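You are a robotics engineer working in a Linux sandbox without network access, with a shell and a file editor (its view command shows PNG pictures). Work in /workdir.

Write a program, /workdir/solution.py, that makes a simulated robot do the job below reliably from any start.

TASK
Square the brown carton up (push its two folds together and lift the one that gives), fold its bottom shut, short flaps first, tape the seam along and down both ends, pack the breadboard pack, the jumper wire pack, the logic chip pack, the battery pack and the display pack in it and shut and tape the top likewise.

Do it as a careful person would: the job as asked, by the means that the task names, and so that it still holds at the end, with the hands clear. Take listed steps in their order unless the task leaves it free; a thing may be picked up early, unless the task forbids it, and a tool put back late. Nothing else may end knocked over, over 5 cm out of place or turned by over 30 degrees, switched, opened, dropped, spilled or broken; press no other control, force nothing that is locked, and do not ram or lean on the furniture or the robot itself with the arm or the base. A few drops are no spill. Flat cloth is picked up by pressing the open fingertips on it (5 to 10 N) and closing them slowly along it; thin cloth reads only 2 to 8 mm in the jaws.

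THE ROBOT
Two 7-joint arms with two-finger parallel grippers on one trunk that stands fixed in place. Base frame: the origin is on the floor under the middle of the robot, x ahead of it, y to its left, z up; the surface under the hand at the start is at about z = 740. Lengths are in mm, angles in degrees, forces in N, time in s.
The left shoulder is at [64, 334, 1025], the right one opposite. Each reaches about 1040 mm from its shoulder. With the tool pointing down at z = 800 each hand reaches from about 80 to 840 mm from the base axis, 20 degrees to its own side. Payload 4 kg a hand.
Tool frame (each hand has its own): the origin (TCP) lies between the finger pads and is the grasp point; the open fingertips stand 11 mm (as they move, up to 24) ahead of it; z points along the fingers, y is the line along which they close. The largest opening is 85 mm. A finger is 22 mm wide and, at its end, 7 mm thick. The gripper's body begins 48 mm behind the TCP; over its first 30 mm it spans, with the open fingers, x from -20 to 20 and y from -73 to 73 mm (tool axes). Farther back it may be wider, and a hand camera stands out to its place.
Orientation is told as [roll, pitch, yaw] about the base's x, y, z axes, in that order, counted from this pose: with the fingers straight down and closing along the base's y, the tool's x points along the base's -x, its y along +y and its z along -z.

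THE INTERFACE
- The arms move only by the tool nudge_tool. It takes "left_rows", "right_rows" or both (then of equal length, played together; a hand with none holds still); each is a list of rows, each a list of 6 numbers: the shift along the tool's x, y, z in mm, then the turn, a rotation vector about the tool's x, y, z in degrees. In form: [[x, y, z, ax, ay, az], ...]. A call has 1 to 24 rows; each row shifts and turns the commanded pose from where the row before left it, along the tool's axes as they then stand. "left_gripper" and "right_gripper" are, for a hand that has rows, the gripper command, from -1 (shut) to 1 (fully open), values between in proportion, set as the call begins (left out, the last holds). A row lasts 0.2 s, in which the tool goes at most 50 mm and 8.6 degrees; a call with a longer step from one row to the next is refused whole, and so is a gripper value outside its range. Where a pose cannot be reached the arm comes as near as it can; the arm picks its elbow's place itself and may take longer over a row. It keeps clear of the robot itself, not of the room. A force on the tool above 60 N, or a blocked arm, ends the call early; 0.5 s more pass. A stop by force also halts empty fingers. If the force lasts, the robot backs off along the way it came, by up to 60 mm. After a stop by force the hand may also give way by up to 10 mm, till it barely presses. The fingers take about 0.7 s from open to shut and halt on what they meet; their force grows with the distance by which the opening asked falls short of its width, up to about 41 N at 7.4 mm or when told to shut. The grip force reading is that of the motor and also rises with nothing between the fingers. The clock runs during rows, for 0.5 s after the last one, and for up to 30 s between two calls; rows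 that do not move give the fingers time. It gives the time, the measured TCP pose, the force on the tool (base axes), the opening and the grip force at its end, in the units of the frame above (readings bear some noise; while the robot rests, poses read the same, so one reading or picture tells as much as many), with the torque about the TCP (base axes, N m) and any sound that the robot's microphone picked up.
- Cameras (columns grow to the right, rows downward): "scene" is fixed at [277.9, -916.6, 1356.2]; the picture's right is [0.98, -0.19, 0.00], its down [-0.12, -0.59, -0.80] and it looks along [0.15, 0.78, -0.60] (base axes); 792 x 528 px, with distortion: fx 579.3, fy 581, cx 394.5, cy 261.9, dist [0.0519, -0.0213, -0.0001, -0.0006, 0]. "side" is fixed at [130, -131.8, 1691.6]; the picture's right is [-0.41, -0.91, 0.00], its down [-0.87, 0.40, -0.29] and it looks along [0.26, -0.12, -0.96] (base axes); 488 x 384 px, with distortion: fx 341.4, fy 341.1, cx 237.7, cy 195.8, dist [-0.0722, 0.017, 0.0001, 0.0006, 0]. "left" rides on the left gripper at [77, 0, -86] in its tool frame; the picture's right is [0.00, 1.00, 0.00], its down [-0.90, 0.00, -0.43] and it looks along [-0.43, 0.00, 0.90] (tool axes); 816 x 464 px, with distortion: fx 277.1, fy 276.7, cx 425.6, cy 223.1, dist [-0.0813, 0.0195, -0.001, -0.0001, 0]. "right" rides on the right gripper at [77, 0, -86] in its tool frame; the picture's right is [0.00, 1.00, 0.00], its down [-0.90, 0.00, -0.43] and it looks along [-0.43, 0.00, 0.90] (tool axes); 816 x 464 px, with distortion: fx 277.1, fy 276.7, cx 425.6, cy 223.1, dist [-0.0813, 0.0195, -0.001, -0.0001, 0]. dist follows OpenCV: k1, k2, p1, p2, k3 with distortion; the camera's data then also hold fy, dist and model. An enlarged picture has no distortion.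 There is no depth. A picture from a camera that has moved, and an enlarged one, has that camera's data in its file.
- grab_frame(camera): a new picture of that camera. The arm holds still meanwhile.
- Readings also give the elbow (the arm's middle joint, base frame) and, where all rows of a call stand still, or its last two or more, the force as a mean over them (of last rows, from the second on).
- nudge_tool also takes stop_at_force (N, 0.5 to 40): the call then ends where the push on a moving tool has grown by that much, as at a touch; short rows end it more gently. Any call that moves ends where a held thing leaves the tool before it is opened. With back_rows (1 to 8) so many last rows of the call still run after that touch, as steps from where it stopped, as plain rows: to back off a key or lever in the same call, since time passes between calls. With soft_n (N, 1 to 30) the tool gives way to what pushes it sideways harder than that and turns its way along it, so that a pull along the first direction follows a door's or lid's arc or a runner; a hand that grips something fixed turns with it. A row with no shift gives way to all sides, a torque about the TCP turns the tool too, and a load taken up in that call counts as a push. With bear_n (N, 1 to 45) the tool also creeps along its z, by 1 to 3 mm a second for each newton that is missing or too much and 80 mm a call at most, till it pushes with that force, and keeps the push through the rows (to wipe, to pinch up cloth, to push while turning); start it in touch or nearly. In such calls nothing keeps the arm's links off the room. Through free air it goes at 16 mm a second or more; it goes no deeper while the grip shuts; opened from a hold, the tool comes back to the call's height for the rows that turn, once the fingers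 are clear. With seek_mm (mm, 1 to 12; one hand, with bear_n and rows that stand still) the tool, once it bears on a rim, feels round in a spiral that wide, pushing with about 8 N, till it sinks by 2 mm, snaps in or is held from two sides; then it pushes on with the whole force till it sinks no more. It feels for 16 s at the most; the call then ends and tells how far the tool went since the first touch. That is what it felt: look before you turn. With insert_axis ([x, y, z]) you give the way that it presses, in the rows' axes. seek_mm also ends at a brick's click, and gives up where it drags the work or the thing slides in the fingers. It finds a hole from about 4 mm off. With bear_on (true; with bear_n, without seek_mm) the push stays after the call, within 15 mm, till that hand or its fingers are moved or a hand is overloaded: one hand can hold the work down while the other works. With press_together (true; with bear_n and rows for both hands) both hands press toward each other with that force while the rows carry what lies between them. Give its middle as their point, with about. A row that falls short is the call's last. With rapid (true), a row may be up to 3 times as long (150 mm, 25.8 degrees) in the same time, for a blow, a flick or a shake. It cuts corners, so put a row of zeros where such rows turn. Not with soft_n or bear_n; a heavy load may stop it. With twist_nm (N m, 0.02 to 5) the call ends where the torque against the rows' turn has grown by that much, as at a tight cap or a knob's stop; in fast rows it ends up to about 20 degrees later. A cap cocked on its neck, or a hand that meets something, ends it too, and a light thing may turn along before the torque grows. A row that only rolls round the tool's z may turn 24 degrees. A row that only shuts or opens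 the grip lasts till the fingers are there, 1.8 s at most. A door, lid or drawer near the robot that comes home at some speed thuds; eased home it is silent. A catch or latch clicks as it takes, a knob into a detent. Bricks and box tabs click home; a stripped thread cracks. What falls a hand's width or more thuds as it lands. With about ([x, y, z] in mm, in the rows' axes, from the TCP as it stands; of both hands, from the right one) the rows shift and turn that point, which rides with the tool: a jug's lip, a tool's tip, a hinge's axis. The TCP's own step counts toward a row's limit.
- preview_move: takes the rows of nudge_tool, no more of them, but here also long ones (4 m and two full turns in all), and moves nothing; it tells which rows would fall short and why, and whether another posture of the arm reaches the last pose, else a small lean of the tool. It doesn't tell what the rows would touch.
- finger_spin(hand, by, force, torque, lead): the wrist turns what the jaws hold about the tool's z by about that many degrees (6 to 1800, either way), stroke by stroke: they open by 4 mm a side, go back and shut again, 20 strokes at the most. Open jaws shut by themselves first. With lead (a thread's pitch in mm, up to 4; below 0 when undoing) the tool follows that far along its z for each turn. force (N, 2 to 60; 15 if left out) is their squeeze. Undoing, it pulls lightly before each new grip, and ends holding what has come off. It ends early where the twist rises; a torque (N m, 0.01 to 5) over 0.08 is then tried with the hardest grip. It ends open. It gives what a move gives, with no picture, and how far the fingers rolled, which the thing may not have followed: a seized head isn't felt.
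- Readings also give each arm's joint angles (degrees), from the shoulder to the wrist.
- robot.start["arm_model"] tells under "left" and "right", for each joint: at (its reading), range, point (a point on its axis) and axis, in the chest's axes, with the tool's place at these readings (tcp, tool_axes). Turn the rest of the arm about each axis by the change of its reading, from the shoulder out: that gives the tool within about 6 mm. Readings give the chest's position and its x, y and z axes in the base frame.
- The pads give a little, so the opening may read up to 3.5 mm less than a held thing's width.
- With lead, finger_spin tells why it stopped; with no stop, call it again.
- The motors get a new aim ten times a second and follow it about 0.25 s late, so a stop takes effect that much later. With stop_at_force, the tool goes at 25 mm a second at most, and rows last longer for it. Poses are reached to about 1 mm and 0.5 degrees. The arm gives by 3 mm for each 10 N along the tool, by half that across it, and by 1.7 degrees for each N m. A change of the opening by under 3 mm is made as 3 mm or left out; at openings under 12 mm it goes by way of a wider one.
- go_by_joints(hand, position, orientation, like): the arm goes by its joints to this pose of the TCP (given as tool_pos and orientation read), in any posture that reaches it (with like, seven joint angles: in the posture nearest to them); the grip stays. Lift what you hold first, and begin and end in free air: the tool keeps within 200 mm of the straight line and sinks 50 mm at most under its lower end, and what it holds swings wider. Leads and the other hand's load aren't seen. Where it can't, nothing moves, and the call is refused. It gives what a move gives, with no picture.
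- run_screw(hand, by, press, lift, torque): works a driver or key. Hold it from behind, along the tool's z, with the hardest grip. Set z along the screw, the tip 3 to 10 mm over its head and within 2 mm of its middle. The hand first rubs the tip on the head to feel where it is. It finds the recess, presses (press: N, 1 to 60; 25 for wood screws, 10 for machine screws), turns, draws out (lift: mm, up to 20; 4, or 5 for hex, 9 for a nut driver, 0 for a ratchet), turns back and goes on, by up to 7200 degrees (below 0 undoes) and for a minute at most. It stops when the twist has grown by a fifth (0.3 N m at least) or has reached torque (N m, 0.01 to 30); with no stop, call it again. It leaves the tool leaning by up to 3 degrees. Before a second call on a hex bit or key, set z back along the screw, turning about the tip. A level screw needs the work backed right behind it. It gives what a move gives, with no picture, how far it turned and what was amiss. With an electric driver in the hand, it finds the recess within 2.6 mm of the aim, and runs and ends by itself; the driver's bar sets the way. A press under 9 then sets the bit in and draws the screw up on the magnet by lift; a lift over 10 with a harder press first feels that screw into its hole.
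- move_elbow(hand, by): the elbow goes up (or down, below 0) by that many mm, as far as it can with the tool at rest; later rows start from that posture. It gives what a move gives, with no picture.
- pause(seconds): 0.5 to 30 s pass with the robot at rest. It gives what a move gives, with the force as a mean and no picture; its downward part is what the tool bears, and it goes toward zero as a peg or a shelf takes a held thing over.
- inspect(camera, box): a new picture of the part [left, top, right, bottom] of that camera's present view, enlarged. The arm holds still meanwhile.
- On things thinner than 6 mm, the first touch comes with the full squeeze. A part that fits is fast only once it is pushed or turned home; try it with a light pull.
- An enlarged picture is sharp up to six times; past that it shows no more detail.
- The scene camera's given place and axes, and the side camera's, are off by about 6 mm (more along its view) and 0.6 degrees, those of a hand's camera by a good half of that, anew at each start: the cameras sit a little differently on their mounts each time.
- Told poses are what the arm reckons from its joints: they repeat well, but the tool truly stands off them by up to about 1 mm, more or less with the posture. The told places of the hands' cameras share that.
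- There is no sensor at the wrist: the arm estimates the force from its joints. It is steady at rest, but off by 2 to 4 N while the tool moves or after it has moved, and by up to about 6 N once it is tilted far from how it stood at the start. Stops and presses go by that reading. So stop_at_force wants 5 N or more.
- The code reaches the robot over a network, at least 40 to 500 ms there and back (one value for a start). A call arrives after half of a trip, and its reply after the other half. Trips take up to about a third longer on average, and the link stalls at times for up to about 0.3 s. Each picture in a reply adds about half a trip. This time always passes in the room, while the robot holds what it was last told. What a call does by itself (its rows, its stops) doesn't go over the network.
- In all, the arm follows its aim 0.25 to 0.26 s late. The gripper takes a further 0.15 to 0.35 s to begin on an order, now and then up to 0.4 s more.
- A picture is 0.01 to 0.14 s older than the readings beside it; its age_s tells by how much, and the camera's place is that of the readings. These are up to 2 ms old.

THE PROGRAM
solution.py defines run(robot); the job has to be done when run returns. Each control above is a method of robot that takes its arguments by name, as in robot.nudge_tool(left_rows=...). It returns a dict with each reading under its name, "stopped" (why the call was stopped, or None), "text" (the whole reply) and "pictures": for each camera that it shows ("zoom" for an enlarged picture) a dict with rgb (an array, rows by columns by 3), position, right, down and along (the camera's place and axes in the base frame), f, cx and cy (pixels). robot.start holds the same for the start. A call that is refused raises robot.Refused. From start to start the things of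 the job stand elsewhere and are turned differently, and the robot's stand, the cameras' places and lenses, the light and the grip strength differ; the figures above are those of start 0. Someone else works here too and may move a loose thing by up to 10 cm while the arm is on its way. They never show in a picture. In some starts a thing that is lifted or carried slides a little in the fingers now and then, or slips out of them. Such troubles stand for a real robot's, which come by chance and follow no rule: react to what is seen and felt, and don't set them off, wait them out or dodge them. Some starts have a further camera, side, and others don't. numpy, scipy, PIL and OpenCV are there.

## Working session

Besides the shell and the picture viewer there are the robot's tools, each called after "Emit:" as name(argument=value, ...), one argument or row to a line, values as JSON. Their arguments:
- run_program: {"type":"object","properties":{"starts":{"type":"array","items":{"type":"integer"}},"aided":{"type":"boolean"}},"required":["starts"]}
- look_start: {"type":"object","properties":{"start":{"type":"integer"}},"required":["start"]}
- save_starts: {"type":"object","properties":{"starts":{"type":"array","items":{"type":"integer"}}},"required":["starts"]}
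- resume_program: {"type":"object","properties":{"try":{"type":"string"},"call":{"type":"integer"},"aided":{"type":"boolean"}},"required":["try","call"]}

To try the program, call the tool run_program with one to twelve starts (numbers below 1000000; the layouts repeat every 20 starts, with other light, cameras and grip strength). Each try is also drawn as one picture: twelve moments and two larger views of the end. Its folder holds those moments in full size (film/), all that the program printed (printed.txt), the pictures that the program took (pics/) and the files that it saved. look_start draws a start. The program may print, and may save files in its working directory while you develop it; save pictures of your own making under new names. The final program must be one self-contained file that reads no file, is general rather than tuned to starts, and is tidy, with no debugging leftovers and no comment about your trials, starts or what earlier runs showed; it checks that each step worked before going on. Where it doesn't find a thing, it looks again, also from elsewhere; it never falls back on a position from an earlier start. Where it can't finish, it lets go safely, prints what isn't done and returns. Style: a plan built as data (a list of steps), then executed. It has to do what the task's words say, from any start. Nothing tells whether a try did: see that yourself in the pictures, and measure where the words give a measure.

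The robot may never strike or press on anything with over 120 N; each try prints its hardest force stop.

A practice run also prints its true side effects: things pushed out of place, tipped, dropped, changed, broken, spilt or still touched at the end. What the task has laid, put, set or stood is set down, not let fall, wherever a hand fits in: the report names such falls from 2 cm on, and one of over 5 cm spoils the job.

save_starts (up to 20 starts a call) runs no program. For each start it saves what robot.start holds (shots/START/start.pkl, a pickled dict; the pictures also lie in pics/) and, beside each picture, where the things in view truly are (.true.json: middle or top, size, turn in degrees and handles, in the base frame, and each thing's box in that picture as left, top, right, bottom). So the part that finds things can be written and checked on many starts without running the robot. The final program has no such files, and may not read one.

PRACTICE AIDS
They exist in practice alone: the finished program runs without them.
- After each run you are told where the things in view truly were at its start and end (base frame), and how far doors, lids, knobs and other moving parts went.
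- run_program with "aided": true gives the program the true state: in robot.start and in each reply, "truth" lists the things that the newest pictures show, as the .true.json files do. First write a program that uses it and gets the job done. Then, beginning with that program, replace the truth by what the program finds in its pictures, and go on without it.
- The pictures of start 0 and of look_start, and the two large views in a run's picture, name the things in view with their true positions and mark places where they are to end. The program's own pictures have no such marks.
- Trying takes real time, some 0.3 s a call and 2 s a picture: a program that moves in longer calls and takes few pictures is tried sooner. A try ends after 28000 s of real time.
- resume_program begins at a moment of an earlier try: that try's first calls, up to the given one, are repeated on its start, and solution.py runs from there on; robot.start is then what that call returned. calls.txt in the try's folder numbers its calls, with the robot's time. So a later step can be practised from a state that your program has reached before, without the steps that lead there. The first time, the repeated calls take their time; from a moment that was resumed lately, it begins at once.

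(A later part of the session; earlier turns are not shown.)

```bash
cd /workdir && ls -la . src dev | head -120
```

```text
.:
total 84
drwxr-xr-x  9 agent agent  4096 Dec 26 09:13 .
drwxr-xr-x 22 root  root   4096 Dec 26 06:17 ..
-rwxr-xr-x  1 agent agent   167 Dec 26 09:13 build
drwxr-xr-x  2 agent agent  4096 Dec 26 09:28 dev
drwxr-xr-x  2 agent agent  4096 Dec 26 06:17 pics
-rwxr-xr-x  1 agent agent    66 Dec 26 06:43 py
drwxr-xr-x 34 agent agent  4096 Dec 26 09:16 runs
drwxr-xr-x 22 agent agent  4096 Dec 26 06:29 shots
-rw-r--r--  1 agent agent 29734 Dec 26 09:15 solution.py
drwxr-xr-x  2 agent agent  4096 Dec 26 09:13 src
drwxr-xr-x  3 agent agent  4096 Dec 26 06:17 start0
drwxr-xr-x  2 agent agent  4096 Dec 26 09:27 view

dev:
total 156
drwxr-xr-x 2 agent agent  4096 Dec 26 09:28 .
drwxr-xr-x 9 agent agent  4096 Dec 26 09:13 ..
-rw-r--r-- 1 agent agent  1541 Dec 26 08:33 col.py
-rw-r--r-- 1 agent agent  3293 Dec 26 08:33 dry.py
-rw-r--r-- 1 agent agent  1098 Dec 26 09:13 dry2.py
-rw-r--r-- 1 agent agent  1254 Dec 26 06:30 e1.py
-rw-r--r-- 1 agent agent  1556 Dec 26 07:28 e10.py
-rw-r--r-- 1 agent agent  2033 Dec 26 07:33 e11.py
-rw-r--r-- 1 agent agent  1008 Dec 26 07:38 e12.py
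-rw-r--r-- 1 agent agent  1251 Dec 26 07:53 e13.py
-rw-r--r-- 1 agent agent   793 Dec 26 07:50 e14.py
-rw-r--r-- 1 agent agent  2453 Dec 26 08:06 e15.py
-rw-r--r-- 1 agent agent   811 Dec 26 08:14 e16.py
-rw-r--r-- 1 agent agent   998 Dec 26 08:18 e17.py
-rw-r--r-- 1 agent agent  1109 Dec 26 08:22 e18.py
-rw-r--r-- 1 agent agent  3141 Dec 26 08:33 e19.py
-rw-r--r-- 1 agent agent   916 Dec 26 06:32 e2.py
-rw-r--r-- 1 agent agent  1976 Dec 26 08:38 e20.py
-rw-r--r-- 1 agent agent  1452 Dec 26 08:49 e21.py
-rw-r--r-- 1 agent agent  1337 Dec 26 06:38 e3.py
-rw-r--r-- 1 agent agent  3075 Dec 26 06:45 e4.py
-rw-r--r-- 1 agent agent   808 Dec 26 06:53 e5.py
-rw-r--r-- 1 agent agent  1286 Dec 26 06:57 e6.py
-rw-r--r-- 1 agent agent   815 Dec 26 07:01 e7.py
-rw-r--r-- 1 agent agent  1235 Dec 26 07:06 e8.py
-rw-r--r-- 1 agent agent  1336 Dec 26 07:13 e9.py
-rw-r--r-- 1 agent agent   958 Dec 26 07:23 ik3.py
-rw-r--r-- 1 agent agent  2018 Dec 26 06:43 kin.py
-rw-r--r-- 1 agent agent  2047 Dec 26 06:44 kin2.py
-rwxr-xr-x 1 agent agent   399 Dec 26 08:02 last.sh
-rw-r--r-- 1 agent agent  1763 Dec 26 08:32 lay.py
-rw-r--r-- 1 agent agent  2076 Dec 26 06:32 lib0.py
-rw-r--r-- 1 agent agent 11632 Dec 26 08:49 lib1.py
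-rw-r--r-- 1 agent agent   418 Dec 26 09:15 m1.py
-rwxr-xr-x 1 agent agent   665 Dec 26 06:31 mont.py
-rw-r--r-- 1 agent agent  1197 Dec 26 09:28 opt1.py
-rw-r--r-- 1 agent agent  1990 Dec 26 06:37 vt.py

src:
total 48
drwxr-xr-x 2 agent agent  4096 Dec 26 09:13 .
drwxr-xr-x 9 agent agent  4096 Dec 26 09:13 ..
-rw-r--r-- 1 agent agent 10485 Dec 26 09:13 a_base.py
-rw-r--r-- 1 agent agent  3051 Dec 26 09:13 b_model.py
-rw-r--r-- 1 agent agent   317 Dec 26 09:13 c_truth.py
-rw-r--r-- 1 agent agent 10413 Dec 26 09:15 d_job.py
-rw-r--r-- 1 agent agent  5050 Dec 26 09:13 z_dev.py
```

```bash
cd /workdir && cat src/a_base.py src/b_model.py
```

```text
"""Square a flat carton, tape its bottom shut, pack five packs in it and tape its top shut.

Lengths are in mm, angles in degrees, forces in N. Poses are 4x4 matrices in the base frame.
"""
import re

import cv2
import numpy as np
from scipy.optimize import least_squares
from scipy.spatial.transform import Rotation

TABLE = 740.0
HANDS = ('left', 'right')
SIDE = {'left': 1, 'right': -1}
SHOULDER = {'left': np.array([64., 334., 1025.]), 'right': np.array([64., -334., 1025.])}
WRIST = 310.0       # from the grasp point back to the wrist
FINGER = 11.0       # half the width of a finger
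OPEN = 85.0


class Trouble(Exception):
    """A step did not go as it should."""


class Dropped(Trouble):
    """A held thing has left the fingers."""


# ---------------------------------------------------------------- geometry

inv = np.linalg.inv
norm = np.linalg.norm
DOWN = np.diag([-1., 1., -1.])


def cos(a):
    return np.cos(np.radians(a))


def sin(a):
    return np.sin(np.radians(a))


def wrap(a, period=360):
    return (a + period / 2) % period - period / 2


def heading(v):
    return float(np.degrees(np.arctan2(v[1], v[0])))


def Rx(a):
    return np.array([[1, 0, 0], [0, cos(a), -sin(a)], [0, sin(a), cos(a)]])


def Ry(a):
    return np.array([[cos(a), 0, sin(a)], [0, 1, 0], [-sin(a), 0, cos(a)]])


def Rz(a):
    return np.array([[cos(a), -sin(a), 0], [sin(a), cos(a), 0], [0, 0, 1]])


def T(position=(0, 0, 0), rotation=None):
    pose = np.eye(4)
    pose[:3, 3] = position
    if rotation is not None:
        pose[:3, :3] = rotation
    return pose


def at(frame, points):
    """Points given in a frame, in that frame's parent."""
    return np.asarray(points, float) @ frame[:3, :3].T + frame[:3, 3]


def raised(pose, height):
    return T([0, 0, height]) @ pose


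def step_between(a, b):
    """The shift and the turn from pose a to pose b, in a's axes."""
    d = inv(a) @ b
    return np.r_[d[:3, 3], Rotation.from_matrix(d[:3, :3]).as_rotvec(degrees=True)]


def swing(lean, toward):
    return Rz(toward) @ Ry(lean) @ Rz(-toward)


def attitude(facing, lean=0., toward=0.):
    """Tool axes with the camera on the side `facing` and the wrist leaning toward `toward`."""
    return swing(lean, toward) @ Rz(facing + 180) @ DOWN


def lean_and_facing(pose):
    """The inverse of attitude(), with the lean as a vector."""
    up = -pose[:3, 2]
    lean, toward = np.degrees(np.arccos(np.clip(up[2], -1, 1))), heading(up)
    return lean * np.array([cos(toward), sin(toward)]), heading(swing(lean, toward).T @ pose[:3, 0])


def tip_ahead(opening):
    """How far the fingertips stand ahead of the grasp point."""
    return 11 + 57.15 * (np.sqrt(1 - (opening / 114.3 - 0.087) ** 2) - 0.754)


def tips_at(point, axes, opening):
    """The pose that has the middle of the fingertips at a point."""
    return T(np.asarray(point, float) - axes[:, 2] * tip_ahead(opening), axes)


def touching(point, normal, axes, opening):
    """The pose whose foremost fingertip edge lies at a point of a surface with this normal."""
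    normal = np.asarray(normal, float)
    shift = sum(axes[:, i] * half * np.tanh(6 * axes[:, i] @ normal)
                for i, half in ((0, FINGER), (1, opening / 2 + 7)))
    return tips_at(np.asarray(point, float) + shift, axes, opening)


# ---------------------------------------------------------------- the arms

class Arms:
    """Moves the hands through lists of poses and keeps the newest readings."""

    def __init__(self, robot):
        self.robot = robot
        self.now = robot.start
        self.aimed = {}                         # the commanded poses
        self.facing = {}                        # their facing, counted on past a full turn
        self.bearing = {}                       # poses with which a hand keeps pressing
        self.holding = {h: 0 for h in HANDS}    # the width of what a hand holds
        self.sounds = []
        for hand in HANDS:
            self.take_stock(hand)

    def call(self, name, **args):
        try:
            reply = getattr(self.robot, name)(**args)
        except self.robot.Refused as refusal:
            raise Trouble('%s was refused: %s' % (name, refusal))
        if 'left_tool_pos' in reply:
            self.now = reply
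        self.sounds += re.findall(r'heard: (.*)', reply['text'])
        dev.called(self, name, reply)  #dev
        return reply

    def pose(self, hand):
        turn = Rotation.from_euler('xyz', self.now[hand + '_orientation'], degrees=True)
        return T(self.now[hand + '_tool_pos'], turn.as_matrix() @ DOWN)

    def force(self, hand):
        return np.array(self.now[hand + '_wrist_force'], float)

    def opening(self, hand):
        return self.now[hand + '_opening']

    def give(self, hand):
        """How far the hand is pushed off its commanded place."""
        return self.pose(hand)[:3, 3] - self.aimed[hand][:3, 3]

    def outward(self, hand, pose):
        return heading(pose[:3, 3] - SHOULDER[hand])

    def take_stock(self, hand):
        """Read the pose, and from the last joint how far the wrist is wound."""
        self.aimed[hand] = pose = self.pose(hand)
        wound = self.outward(hand, pose) - SIDE[hand] * self.now[hand + '_joint angles'][6]
        self.facing[hand] = wound + wrap(lean_and_facing(pose)[1] - wound)

    def knots(self, hand, poses):
        """Position, lean and facing of each pose, rolling the way that the wrist can."""
        knots, last = [], self.facing[hand]
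        for pose in poses:
            lean, facing = lean_and_facing(pose)
            middle = last if abs(wrap(facing - last)) < 30 else self.outward(hand, pose)
            last = middle + wrap(facing - middle)
            knots.append(np.r_[pose[:3, 3], lean, last])
        return knots

    @staticmethod
    def pose_of(knot):
        return T(knot[:3], attitude(knot[5], norm(knot[3:5]), heading(knot[3:5])))

    def divide(self, goals, step, turn):
        """Cut the hands' ways into rows of equal number."""
        count = max(len(poses) for poses in goals.values())
        knots = {h: self.knots(h, [self.aimed[h]] + p + p[-1:] * (count - len(p))) for h, p in goals.items()}
        ways = {h: k[:1] for h, k in knots.items()}
        for i in range(count):
            rows = 1
            while True:
                parts = {h: np.linspace(k[i], k[i + 1], rows + 1) for h, k in knots.items()}
                need = max(max(norm(p[1, :3] - p[0, :3]) / step, abs(p[1, 5] - p[0, 5]) / 20,
                               max(norm(step_between(self.pose_of(a), self.pose_of(b))[3:])
                                   for a, b in zip(p, p[1:])) / turn) for p in parts.values())
                if need <= 1.001:
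                    break
                rows = max(rows + 1, int(rows * need))
            for hand, part in parts.items():
                ways[hand] += list(part[1:])
        return ways

    def move(self, left=None, right=None, lw=None, rw=None, step=45., turn=8., wait=0, **options):
        """Go through poses with either hand or both; lw and rw are openings, set at the outset.

        Returns True if a touch that was asked for ended the move.
        """
        goals, openings = {}, {'left': lw, 'right': rw}
        for hand, poses in (('left', left), ('right', right)):
            if poses is not None:
                self.bearing.pop(hand, None)
                goals[hand] = list(poses) if isinstance(poses, list) else [poses]
            elif hand in self.bearing or openings[hand] is not None:
                goals[hand] = [self.bearing.get(hand, self.aimed[hand])]
        ways = {h: way + way[-1:] * wait for h, way in self.divide(goals, step, turn).items()}
        grips = {h + '_gripper': float(np.clip(w / 42.5 - 1, -1, 1)) for h, w in openings.items() if w is not None}
        done, total = 0, len(next(iter(ways.values()))) - 1
        while done < total:
            end = min(total, done + 24)
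            rows = {}
            for hand, way in ways.items():
                poses = [self.pose_of(knot) for knot in way[done:end + 1]]
                rows[hand + '_rows'] = [step_between(a, b).tolist() for a, b in zip(poses, poses[1:])]
                self.aimed[hand], self.facing[hand] = poses[-1], way[end][5]
            reply = self.call('nudge_tool', **rows, **grips, **options)
            short = 'out of reach' in reply['text']
            if reply['stopped'] or short:
                for hand in HANDS if reply['stopped'] else ways:
                    self.take_stock(hand)
            self.check_holds()
            if short:
                raise Trouble('a pose was out of reach')
            if reply['stopped'] and 'left the tool' in reply['text']:
                row = min(total, done + int(re.search(r'stopped in row (\d+)', reply['text']).group(1)))
                rest = {h: [self.pose_of(k) for k in way[row:]] for h, way in ways.items() if h not in self.bearing}
                return self.move(**rest, lw=lw, rw=rw, step=max(step, 20.), turn=8.3, **options)
            if reply['stopped'] and 'as was asked' in reply['text']:
                return True
            if reply['stopped']:
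                raise Trouble('the arm was stopped: %s' % reply['stopped'])
            done, grips = end, {}
        return False

    def move_one(self, hand, poses=None, opening=None, **options):
        return self.move(**{hand: poses, hand[0] + 'w': opening}, **options)

    def check_holds(self):
        for hand, width in self.holding.items():
            if width and self.opening(hand) < width / 2:
                self.holding[hand] = 0
                raise Dropped('the %s hand lost what it held' % hand)

    def keep_pressing(self, hand):
        self.bearing[hand] = self.aimed[hand]

    def fly(self, hand, pose):
        """Go to a pose by the joints, into the plain elbow-up posture."""
        outward, side = self.outward(hand, pose), SIDE[hand]
        like = [-side * outward, 20, 0, 85, 0, 70, -side * wrap(lean_and_facing(pose)[1] - outward)]
        angles = Rotation.from_matrix(pose[:3, :3] @ DOWN).as_euler('xyz', degrees=True)
        self.call('go_by_joints', hand=hand, position=pose[:3, 3].tolist(), orientation=angles.tolist(),
                  like=[float(v) for v in like])
        self.take_stock(hand)

    def pause(self, seconds):
        self.call('pause', seconds=seconds)

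    def picture(self, camera):
        return self.call('grab_frame', camera=camera)['pictures'][camera]


# ---------------------------------------------------------------- the things

LENGTH, WIDTH = 107.0, 76.5         # from the carton's middle to the middle of its end and long walls
CARD = 1.8                          # half the thickness of the card
FLAP = 75.0
LONG_HINGE, SHORT_HINGE = 46.0, 42.0
LID = LONG_HINGE + CARD             # from the carton's middle to the outside of its shut flaps
ROLLER = 12.0                       # radius of the tape gun's roller
ROLLER_AT = np.array([141.5, -51.5, 0.])
HANDLE_AT = np.array([-45., -19., 0.])
GUN_HEIGHT = 29.0                   # of the gun's middle, as it lies on its side
TAB = 55.0                          # how far the tape runs down each end


class Carton:
    """The squared carton. Its frame has x across, y along the seam and z toward the end being worked on."""

    def __init__(self, frame):
        self.frame = frame
        self.skew = 0.0
        self.flaps = np.zeros(4)        # how far each is folded in: left, right (long), near, far (short)
        self.under = np.zeros(4)        # those of the other end

    def top(self):
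        """The frame of the upper flaps' outside, once they are shut."""
        return self.frame @ T([0, 0, LID])

    def points(self):
        return np.array([corner for panel in self.panels() for corner in panel])

    def panels(self):
        """The corners of the four walls and the eight flaps, in the carton's frame."""
        across = WIDTH * np.array([cos(self.skew), sin(self.skew), 0])
        along, z = np.array([0, LENGTH, 0]), np.array([0, 0, 1.])
        end_out = np.array([-sin(self.skew), cos(self.skew), 0])
        walls = [(-across, along, np.array([-1., 0, 0]), LONG_HINGE, 1.0),
                 (across, along, np.array([1., 0, 0]), LONG_HINGE, 1.0),
                 (-along, across, -end_out, SHORT_HINGE, 0.94), (along, across, end_out, SHORT_HINGE, 0.94)]
        panels = []
        for i, (middle, half, out, hinge, share) in enumerate(walls):
            panels.append([middle + a * half + b * hinge * z for a, b in ((-1, -1), (1, -1), (1, 1), (-1, 1))])
            for sign, fold in ((1, self.flaps[i]), (-1, self.under[i])):
                root, reach = middle + sign * hinge * z, FLAP * (sign * z * cos(fold) - out * sin(fold))
                panels.append([root + a * share * half + b * reach for a, b in ((-1, 0), (1, 0), (1, 1), (-1, 1))])
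        return panels

    def rest_height(self, axes):
        """The height of the middle when the carton, turned like this, touches the table."""
        heights = self.points() @ axes[2]
        low = heights < heights.min() + 1
        return TABLE - heights.min() + (CARD if low.sum() > 8 else 0)


def gun_grip(lean=30.):
    """The tool's pose in the gun's frame (x to the nose, z up as it lies) when it holds the handle."""
    return T(HANDLE_AT, attitude(0, lean, 180))


def gun_upright(u, z, lean):
    """The gun's pose in the frame of the carton's top, with its roller at (0, u, z)."""
    return T([0, u, z], Rx(-lean) @ Ry(90)) @ T(-ROLLER_AT)
```

```bash
cd /workdir && cat src/c_truth.py src/d_job.py src/z_dev.py dev/m1.py build
```

```text
class Eyes:
    def __init__(self, arms): self.arms=arms
    def find_carton(self, c):
        self.arms.picture('left'); dev.keep('carton',c)
        if not dev.dry: dev.true_carton(c)
    def find_gun(self, g):
        self.arms.picture('right'); dev.keep('gun',g)
        return g if dev.dry else dev.true_gun()


# ---------------------------------------------------------------- the job

ACROSS = -20.0          # the carton's yaw with a short flap by each hand
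AHEAD = -70.0           # and with a long flap by each hand, the seam nearly straight ahead


class Job:
    def __init__(self, robot):
        self.arms = Arms(robot)
        self.eyes = Eyes(self.arms)
        self.carton = None
        self.place = None       # where the carton is worked on
        self.gun = None
        self.gun_home = None

    # ------------------------------------------------------------ looking

    def watch_pose(self, top):
        """From here the left camera looks straight down on the carton."""
        ahead = T(top[:3, 3], Rz(AHEAD))
        return ahead @ tips_at([-100, 0, 190], attitude(0, 25, 180), OPEN)

    def aside_pose(self, top):
        """Here the right hand waits out of the left camera's view."""
        return T(top[:3, 3], Rz(AHEAD)) @ tips_at([215, 0, 170], attitude(0, 10, 0), OPEN)

    def look_at_carton(self):
        carton, arms = self.carton, self.arms
        top = T(np.r_[carton.frame[:2, 3], at(carton.frame, carton.points())[:, 2].max() - 60])
        arms.move(left=self.watch_pose(top), right=None if arms.holding['right'] else self.aside_pose(top), lw=OPEN)
        self.eyes.find_carton(carton)
        return carton.top()

    # ------------------------------------------------------------ turning the carton

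    def turn_carton(self, wanted):
        """Slide the carton by one long flap to the work place, and turn it to the yaw wanted."""
        arms, carton = self.arms, self.carton
        top = self.look_at_carton()
        yaw = heading(top[:3, 0])
        if norm(top[:2, 3] - self.place) < 12 and abs(wrap(yaw - wanted)) < 5:
            return
        fold = carton.flaps[1]
        pinch = T([WIDTH - 55 * sin(fold), WIDTH * sin(carton.skew), 55 - CARD], attitude(90))
        goal = T(np.r_[self.place, top[2, 3]], Rz(wanted))
        arms.move(left=T([0, 60, 0]) @ arms.aimed['left'], right=raised(top @ pinch, 70), rw=50)
        arms.move(right=top @ pinch, step=25)
        arms.move(rw=0, wait=4)
        dev.note('pinched')  #dev
        way = [T(top[:3, 3] + t * (goal[:3, 3] - top[:3, 3]), Rz(yaw + t * wrap(wanted - yaw))) @ raised(pinch, 2)
               for t in np.linspace(0, 1, 6)]
        arms.move(right=way + [goal @ pinch], step=15, turn=4)
        arms.move(rw=40, wait=3)
        arms.move(right=raised(goal @ pinch, 80))
        carton.frame = goal @ T([0, 0, -LID])

    # ------------------------------------------------------------ flaps

    def fold_short_flaps(self, bend):
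        """Both hands push the short flaps in past level at once, and hold them till they have set."""
        arms, carton = self.arms, self.carton
        top = self.look_at_carton()

        def pose(hand, fold, gap=0.):
            side = SIDE[hand]
            out, up = np.array([0, side, 0.]), np.array([0, 0, 1.])
            normal = out * cos(fold) + up * sin(fold)
            point = (np.array([0, side * LENGTH, SHORT_HINGE - LID]) + 55 * (up * cos(fold) - out * sin(fold))
                     + normal * (CARD + gap))
            return top @ touching(point, normal, attitude(90 * side, 12, 90 * side), 0)

        def both(folds, gap=0., lift=0., **options):
            arms.move(**{h: [raised(pose(h, f, gap), lift) for f in folds] for h in HANDS}, **options)

        both([0], 18, 70, lw=0, rw=0)
        both([0], 18)
        dev.note('beside')  #dev
        both(np.linspace(0, bend, 10), step=12)
        dev.note('bent')  #dev
        dev.zoom(top)  #dev
        arms.pause(12)
        both(np.linspace(bend, 60, 5), step=20)
        both([55], 10, 80)
        carton.flaps[2:] = 0.6 * bend

    def fold_long_flaps(self):
        """The right hand keeps the short flaps level while the left folds its flap; then the right folds its own."""
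        arms, carton = self.arms, self.carton
        top = self.look_at_carton()

        def bridge(height):
            return top @ tips_at([50, 0, SHORT_HINGE - LID + CARD + height], attitude(0), OPEN)

        def on_edge(fold, gap=0.):
            lean = np.interp(fold, [0, 50], [24, 40])
            edge = np.array([-WIDTH + FLAP * sin(fold) - CARD * cos(fold), 20, FLAP * cos(fold) + CARD * (sin(fold) - 1)])
            slope = min(lean, 90 - fold)
            heel = edge - 14 * np.array([cos(slope), 0, sin(slope)]) + [0, 0, gap]
            axes = attitude(0, lean, 180)
            return top @ tips_at(heel + FINGER * axes[:, 0], axes, 60)

        def outside(fold, gap=0.):
            normal = np.array([cos(fold), 0, sin(fold)])
            point = np.array([WIDTH - 55 * sin(fold), 10, 55 * cos(fold) - CARD]) + normal * (CARD + gap)
            return top @ touching(point, normal, attitude(0, 28, 0), 60)

        start = carton.flaps[0]
        arms.move(left=on_edge(start, 50), right=bridge(130), lw=60, rw=OPEN)
        arms.move(left=on_edge(start, 8), right=bridge(35), step=30)
        arms.move(right=bridge(-2), step=12)
        dev.note('bridge')  #dev
        arms.move(left=[on_edge(start, -5), on_edge(10, -6), on_edge(20, -6)], step=6)
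        dev.note('n20')  #dev
        arms.move(left=[on_edge(35, -5), on_edge(50, -4)], step=8)
        dev.note('n50')  #dev
        dev.zoom(top)  #dev
        arms.keep_pressing('left')
        arms.move(right=[bridge(60), bridge(110)], step=30)
        arms.move(left=[on_edge(65, -4), on_edge(80, -4), on_edge(90, -11)], right=raised(outside(0, 20), 50), rw=60, step=12)
        arms.keep_pressing('left')
        dev.note('n90')  #dev
        arms.move(right=[outside(0, 20), outside(0, 5)], step=25)
        arms.move(right=[outside(f) for f in (0, 10, 20, 35)], step=8)
        dev.note('f35')  #dev
        arms.move(right=[outside(50, -1), outside(68, -3)], step=8)
        dev.note('f68')  #dev
        dev.zoom(top)  #dev
        arms.keep_pressing('right')
        arms.move(left=[on_edge(90), on_edge(75), on_edge(60), on_edge(45), on_edge(40, 30)], step=15)
        arms.move(right=[outside(80, -4), outside(90, -6)], step=8)
        dev.note('f90')  #dev
        arms.pause(5)
        arms.move(right=[outside(75), outside(60), outside(45), raised(outside(40), 40)], step=15)
        carton.flaps[:] = 48, 48, 88, 88

    # ------------------------------------------------------------ the tape gun

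    def take_gun(self):
        arms = self.arms
        arms.move(right=raised(self.gun @ gun_grip(), 200), rw=50)
        self.gun = self.eyes.find_gun(self.gun)
        grip = self.gun @ gun_grip()
        arms.move(right=grip @ T([0, 0, -70]))
        self.eyes.find_gun(self.gun)
        arms.move(right=grip, step=20)
        arms.move(rw=0, wait=5)
        if not 17 < arms.opening('right') < 27:
            raise Trouble('the fingers did not close on the handle')
        arms.holding['right'] = 22
        arms.picture('right')  #dev
        arms.move(right=[raised(grip, 30), raised(grip, 200)], step=30)
        arms.picture('right')  #dev
        dev.note('gun')  #dev

    def put_gun_down(self, where):
        arms = self.arms
        grip = where @ gun_grip()
        arms.move(right=raised(grip, 200))
        arms.move(right=raised(grip, 15), step=35)
        arms.move(right=raised(grip, -3), step=5, stop_at_force=6)
        dev.note('down')  #dev
        arms.holding['right'] = 0
        arms.move(rw=50, wait=4)
        arms.move(right=[arms.aimed['right'] @ T([0, 0, -70]), raised(grip, 200)], step=35)
        self.gun = where

    def tape_seam(self):
        """Roll the tape up the far end, along the seam and down the near end, while the left hand holds."""
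        arms, carton = self.arms, self.carton
        self.take_gun()
        top = self.look_at_carton()

        def straddle(height):
            axes = attitude(55, 25, 235)
            return top @ tips_at(np.array([0, -55, height]) + FINGER * axes[:, 0], axes, OPEN)

        def anchor(height, x=-58):
            axes = attitude(0, 45, 180)
            return top @ tips_at(np.array([x, 0, height]) + FINGER * axes[:, 0], axes, OPEN)

        def gun(u, z, lean, x=0):
            return top @ T([x, 0, 0]) @ gun_upright(u, z, lean) @ gun_grip(31)

        end = LENGTH + CARD + ROLLER
        arms.move(left=straddle(70))
        arms.move(left=[straddle(45), straddle(-10)], step=12)
        arms.keep_pressing('left')
        dev.note('straddle')  #dev
        arms.picture('left')  #dev
        arms.move(right=[gun(0, 30, -10, 140), gun(end, 30, -5, 10), gun(end + 20, 0, 0), gun(end + 15, -TAB, 8)])
        dev.note('free')  #dev
        for press in (0, 5, 10, 14):
            arms.move(right=gun(end - press, -TAB, 8), step=6)
            dev.note('wall%d' % press)  #dev
        dev.zoom(top)  #dev
        arms.move(right=gun(end - 14, -10, 8), step=8)
        dev.note('up')  #dev
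        arms.move(right=[gun(end - 14, 3, 6), gun(end - 18, 7, 4), gun(end - 30, 8, 0)], step=5)
        dev.note('corner')  #dev
        arms.move(right=gun(38, 8, -5), step=10)
        dev.note('half')  #dev
        arms.keep_pressing('right')
        arms.move(left=[straddle(15), T(top[:3, :3] @ [-80, -10, 0]) @ straddle(25), anchor(35, -75), anchor(10)], step=30)
        dev.note('hop')  #dev
        arms.move(left=anchor(-11), step=8)
        arms.keep_pressing('left')
        dev.note('anchor')  #dev
        dev.zoom(top)  #dev
        arms.move(right=[gun(-40, 6, -35)], step=10, turn=4)
        dev.note('u-40')  #dev
        arms.move(right=[gun(-95, 3, -62)], step=10, turn=4)
        dev.note('end')  #dev
        arms.move(right=[gun(-108, 2, -62), gun(-113, -3, -62), gun(-114, -12, -62)], step=4)
        dev.note('over')  #dev
        dev.zoom(top)  #dev
        arms.move(right=gun(-113, -TAB, -62), step=8)
        dev.note('down')  #dev
        arms.move(right=[gun(-end - 8, -TAB, -62), gun(-end - 14, -TAB - 10, -45)], step=6, turn=4)
        dev.note('off')  #dev
        arms.move(right=gun(-end - 22, -TAB - 18, -15), step=6, turn=4)
        dev.note('cut')  #dev
        dev.zoom(top)  #dev
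        arms.move(right=[gun(-end - 45, -TAB, -15), gun(-end - 45, 30, -15, 120)], step=25)
        dev.note('away')  #dev
        arms.move(left=anchor(40), step=20)
        carton.flaps[:] = 90
        self.put_gun_down(self.gun_home)
        self.look_at_carton()
        arms.picture('right')  #dev


import pickle, copy, traceback
np.set_printoptions(precision=1, suppress=True, linewidth=170)
def f1(v): return '('+','.join('%.1f'%x for x in v)+')'
class Dev:
    dry=False
    def __init__(s): s.n=0; s.truth={}; s.fresh=set(); s.static={}; s.kept=[]; s.end='bottom'; s.only=None; s.zooms=True
    def log(s,*a):
        with open('log.txt','a') as f: f.write(' '.join(str(x) for x in a)+'\n')
    def eat(s,r):
        s.fresh=set()
        for t in r.get('truth',[]) or []: s.truth[t['name']]=t; s.fresh.add(t['name'])
    def called(s,arms,name,r):
        s.n+=1; s.eat(r)
        for l in r['text'].split('\n'):
            k=l.split(':')[0]
            if l and not any(k.endswith(x) for x in ('tool_pos','orientation','wrist_force','moment','opening','gripper_force','joint angles','elbow','chest position','chest axes','mean force','stops so far',"tool's z of")) and k!='t' and name in('nudge_tool','go_by_joints','pause'):
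                s.log('  TXT#%d'%s.n,l[:200].replace("the force on the tool changed by as much as was asked; the commanded pose now lies on the row's line, as far along as the tool got",'touch'))
    def cs(s):
        o=[]
        for n in sorted(s.fresh):
            t=s.truth[n]
            if n=='brown carton': o.append('C(%d,%d,%d)y%d t%d'%(*t['centre'],t['yaw'],t['tilt']))
            elif n.startswith('brown carton') and 'now' in t:
                k=''.join(w[0] for w in n.split()[2:])
                if k in('bw','rw') or (k=='lw' and abs(t['now']-90)<1.5): continue
                if abs(t['now'])>=1.5 and abs(t['now']-90)>=1: o.append(k+'=%d'%round(t['now']))
        return ' '.join(o)
    def note(s,tag,*extra):
        a=s.job.arms; R=s.job.carton.frame[:3,:3].T if s.job.carton is not None and s.job.carton.frame[2,2]>.9 else np.eye(3)
        o='%s #%d t%.0f'%(tag,s.n,a.now['t'])
        for h in HANDS: o+=' |%s d%s F%s w%.0f'%(h[0],f1(R@a.give(h)),'('+','.join('%.0f'%x for x in R@a.force(h))+')',a.opening(h))
        if a.holding['right']: o+=' M%.2f'%(R@a.now['right_moment'])[0]
        s.log(o,'|',s.cs(),*extra)
    def zoom(s,top,size=480,c='scene'):
        if s.dry or not s.zooms: return
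        a=s.job.arms
        if c not in s.static: s.static[c]=a.picture(c)
        pic=s.static[c]; P=top[:3,3]-pic['position']; z=P@pic['along']
        u,v=pic['cx']+pic['f']*(P@pic['right'])/z,pic['cy']+pic['f']*(P@pic['down'])/z; w=size/z*pic['f']/2
        H,W=pic['rgb'].shape[:2]; hh=w*H/W
        u=np.clip(u,min(w,W/2),max(W-w,W/2)); v=np.clip(v,min(hh,H/2),max(H-hh,H/2))
        a.call('inspect',camera=c,box=[int(max(0,u-w)),int(max(0,v-hh)),int(min(W,u+w)),int(min(H,v+hh))])
    def keep(s,kind,x):
        s.kept.append(dict(n=s.n,kind=kind,guess=copy.deepcopy(x.__dict__ if hasattr(x,'__dict__') else x),truth={n:s.truth[n] for n in s.fresh},t=s.job.arms.now['t'],now={k:v for k,v in s.job.arms.now.items() if k not in('pictures','truth','arm_model')}))
        pickle.dump(s.kept,open('kept.pkl','wb'))
    def true_gun(s):
        if 'red tape gun' not in s.fresh: s.job.arms.picture('scene')
        t=s.truth['red tape gun']; return T(t['centre'],Rz(t['yaw']))
    def true_carton(s,c):
        N={'front':'brown carton',**{k:'brown carton %s wall'%k for k in('back','left','right')}}
        seen={n:s.truth[n] for n in s.fresh}
        def wall(k):
            if N[k] in seen: return np.array(seen[N[k]]['centre'])
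        for cam in ('scene','right'):
            if all(wall(k) is not None for k in N): break
            s.job.arms.picture(cam); seen.update({n:s.truth[n] for n in s.fresh})
        W={k:wall(k) for k in N}
        for k,o,p,q in (('front','back','left','right'),('back','front','left','right'),('left','right','front','back'),('right','left','front','back')):
            if W[k] is None and all(W[j] is not None for j in (o,p,q)): W[k]=W[p]+W[q]-W[o]
        if any(v is None for v in W.values()): s.log('  truth incomplete',list(seen)); return
        mid=sum(W.values())/4; y=W['left']-W['right']; x=W['back']-W['front']; ny,nx=('right','left'),('front','back')
        if y@c.frame[:3,1]<0: y=-y; ny=ny[::-1]
        if x@c.frame[:3,0]<0: x=-x; nx=nx[::-1]
        y/=norm(y); c.skew=float(np.degrees(np.arcsin(x@y/norm(x)))); x=x-y*(x@y); x/=norm(x)
        R=np.stack([x,y,np.cross(x,y)],1); D=R@c.frame[:3,:3].T; d=mid-c.frame[:3,3]; dy=heading(D[:,0]+[D[1,1],-D[0,1],0])
        c.frame=T(np.r_[mid[:2],c.frame[2,3]],Rz(dy)@c.frame[:3,:3])
        for i,k in enumerate(nx+ny):
            t=seen.get('brown carton %s %s flap'%(k,s.end))
            if t: c.flaps[i]=t['now']
        s.log('  carton #%d'%s.n,f1(mid),'yaw %.1f moved'%heading(R[:,0]),f1(d),'%.1f skew %.1f flaps'%(dy,c.skew),f1(c.flaps))
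dev=Dev()
def run(robot):
    dev.dry=type(robot).__name__=='Dry'; dev.eat(robot.start)
    job=dev.job=Job(robot)
    try: main(job)
    except Trouble as e:
        dev.log('TROUBLE',e,traceback.format_exc()[-500:]); dev.note('trouble',job.arms.now['left_joint angles'],job.arms.now['right_joint angles']); job.arms.picture('scene')
def main(job):
    a=job.arms
    job.carton=Carton(T([442.5,-230,861])); job.place=np.array([390,-235.]); job.gun=job.gun_home=T([405,-512,769],Rz(7))
    a.move(left=[T([0,40,0])@a.aimed['left'],T([0,60,200])@a.aimed['left']],right=[T([0,-40,0])@a.aimed['right'],T([0,-60,200])@a.aimed['right']])
    job.turn_carton(ACROSS); job.fold_short_flaps(125); job.turn_carton(AHEAD); job.fold_long_flaps(); job.tape_seam()
#!/bin/bash
# build main.py [eyes.py]: development build
cd /workdir; cat src/a_base.py src/b_model.py ${2:-src/c_truth.py} src/d_job.py src/z_dev.py $1 > solution.py
```

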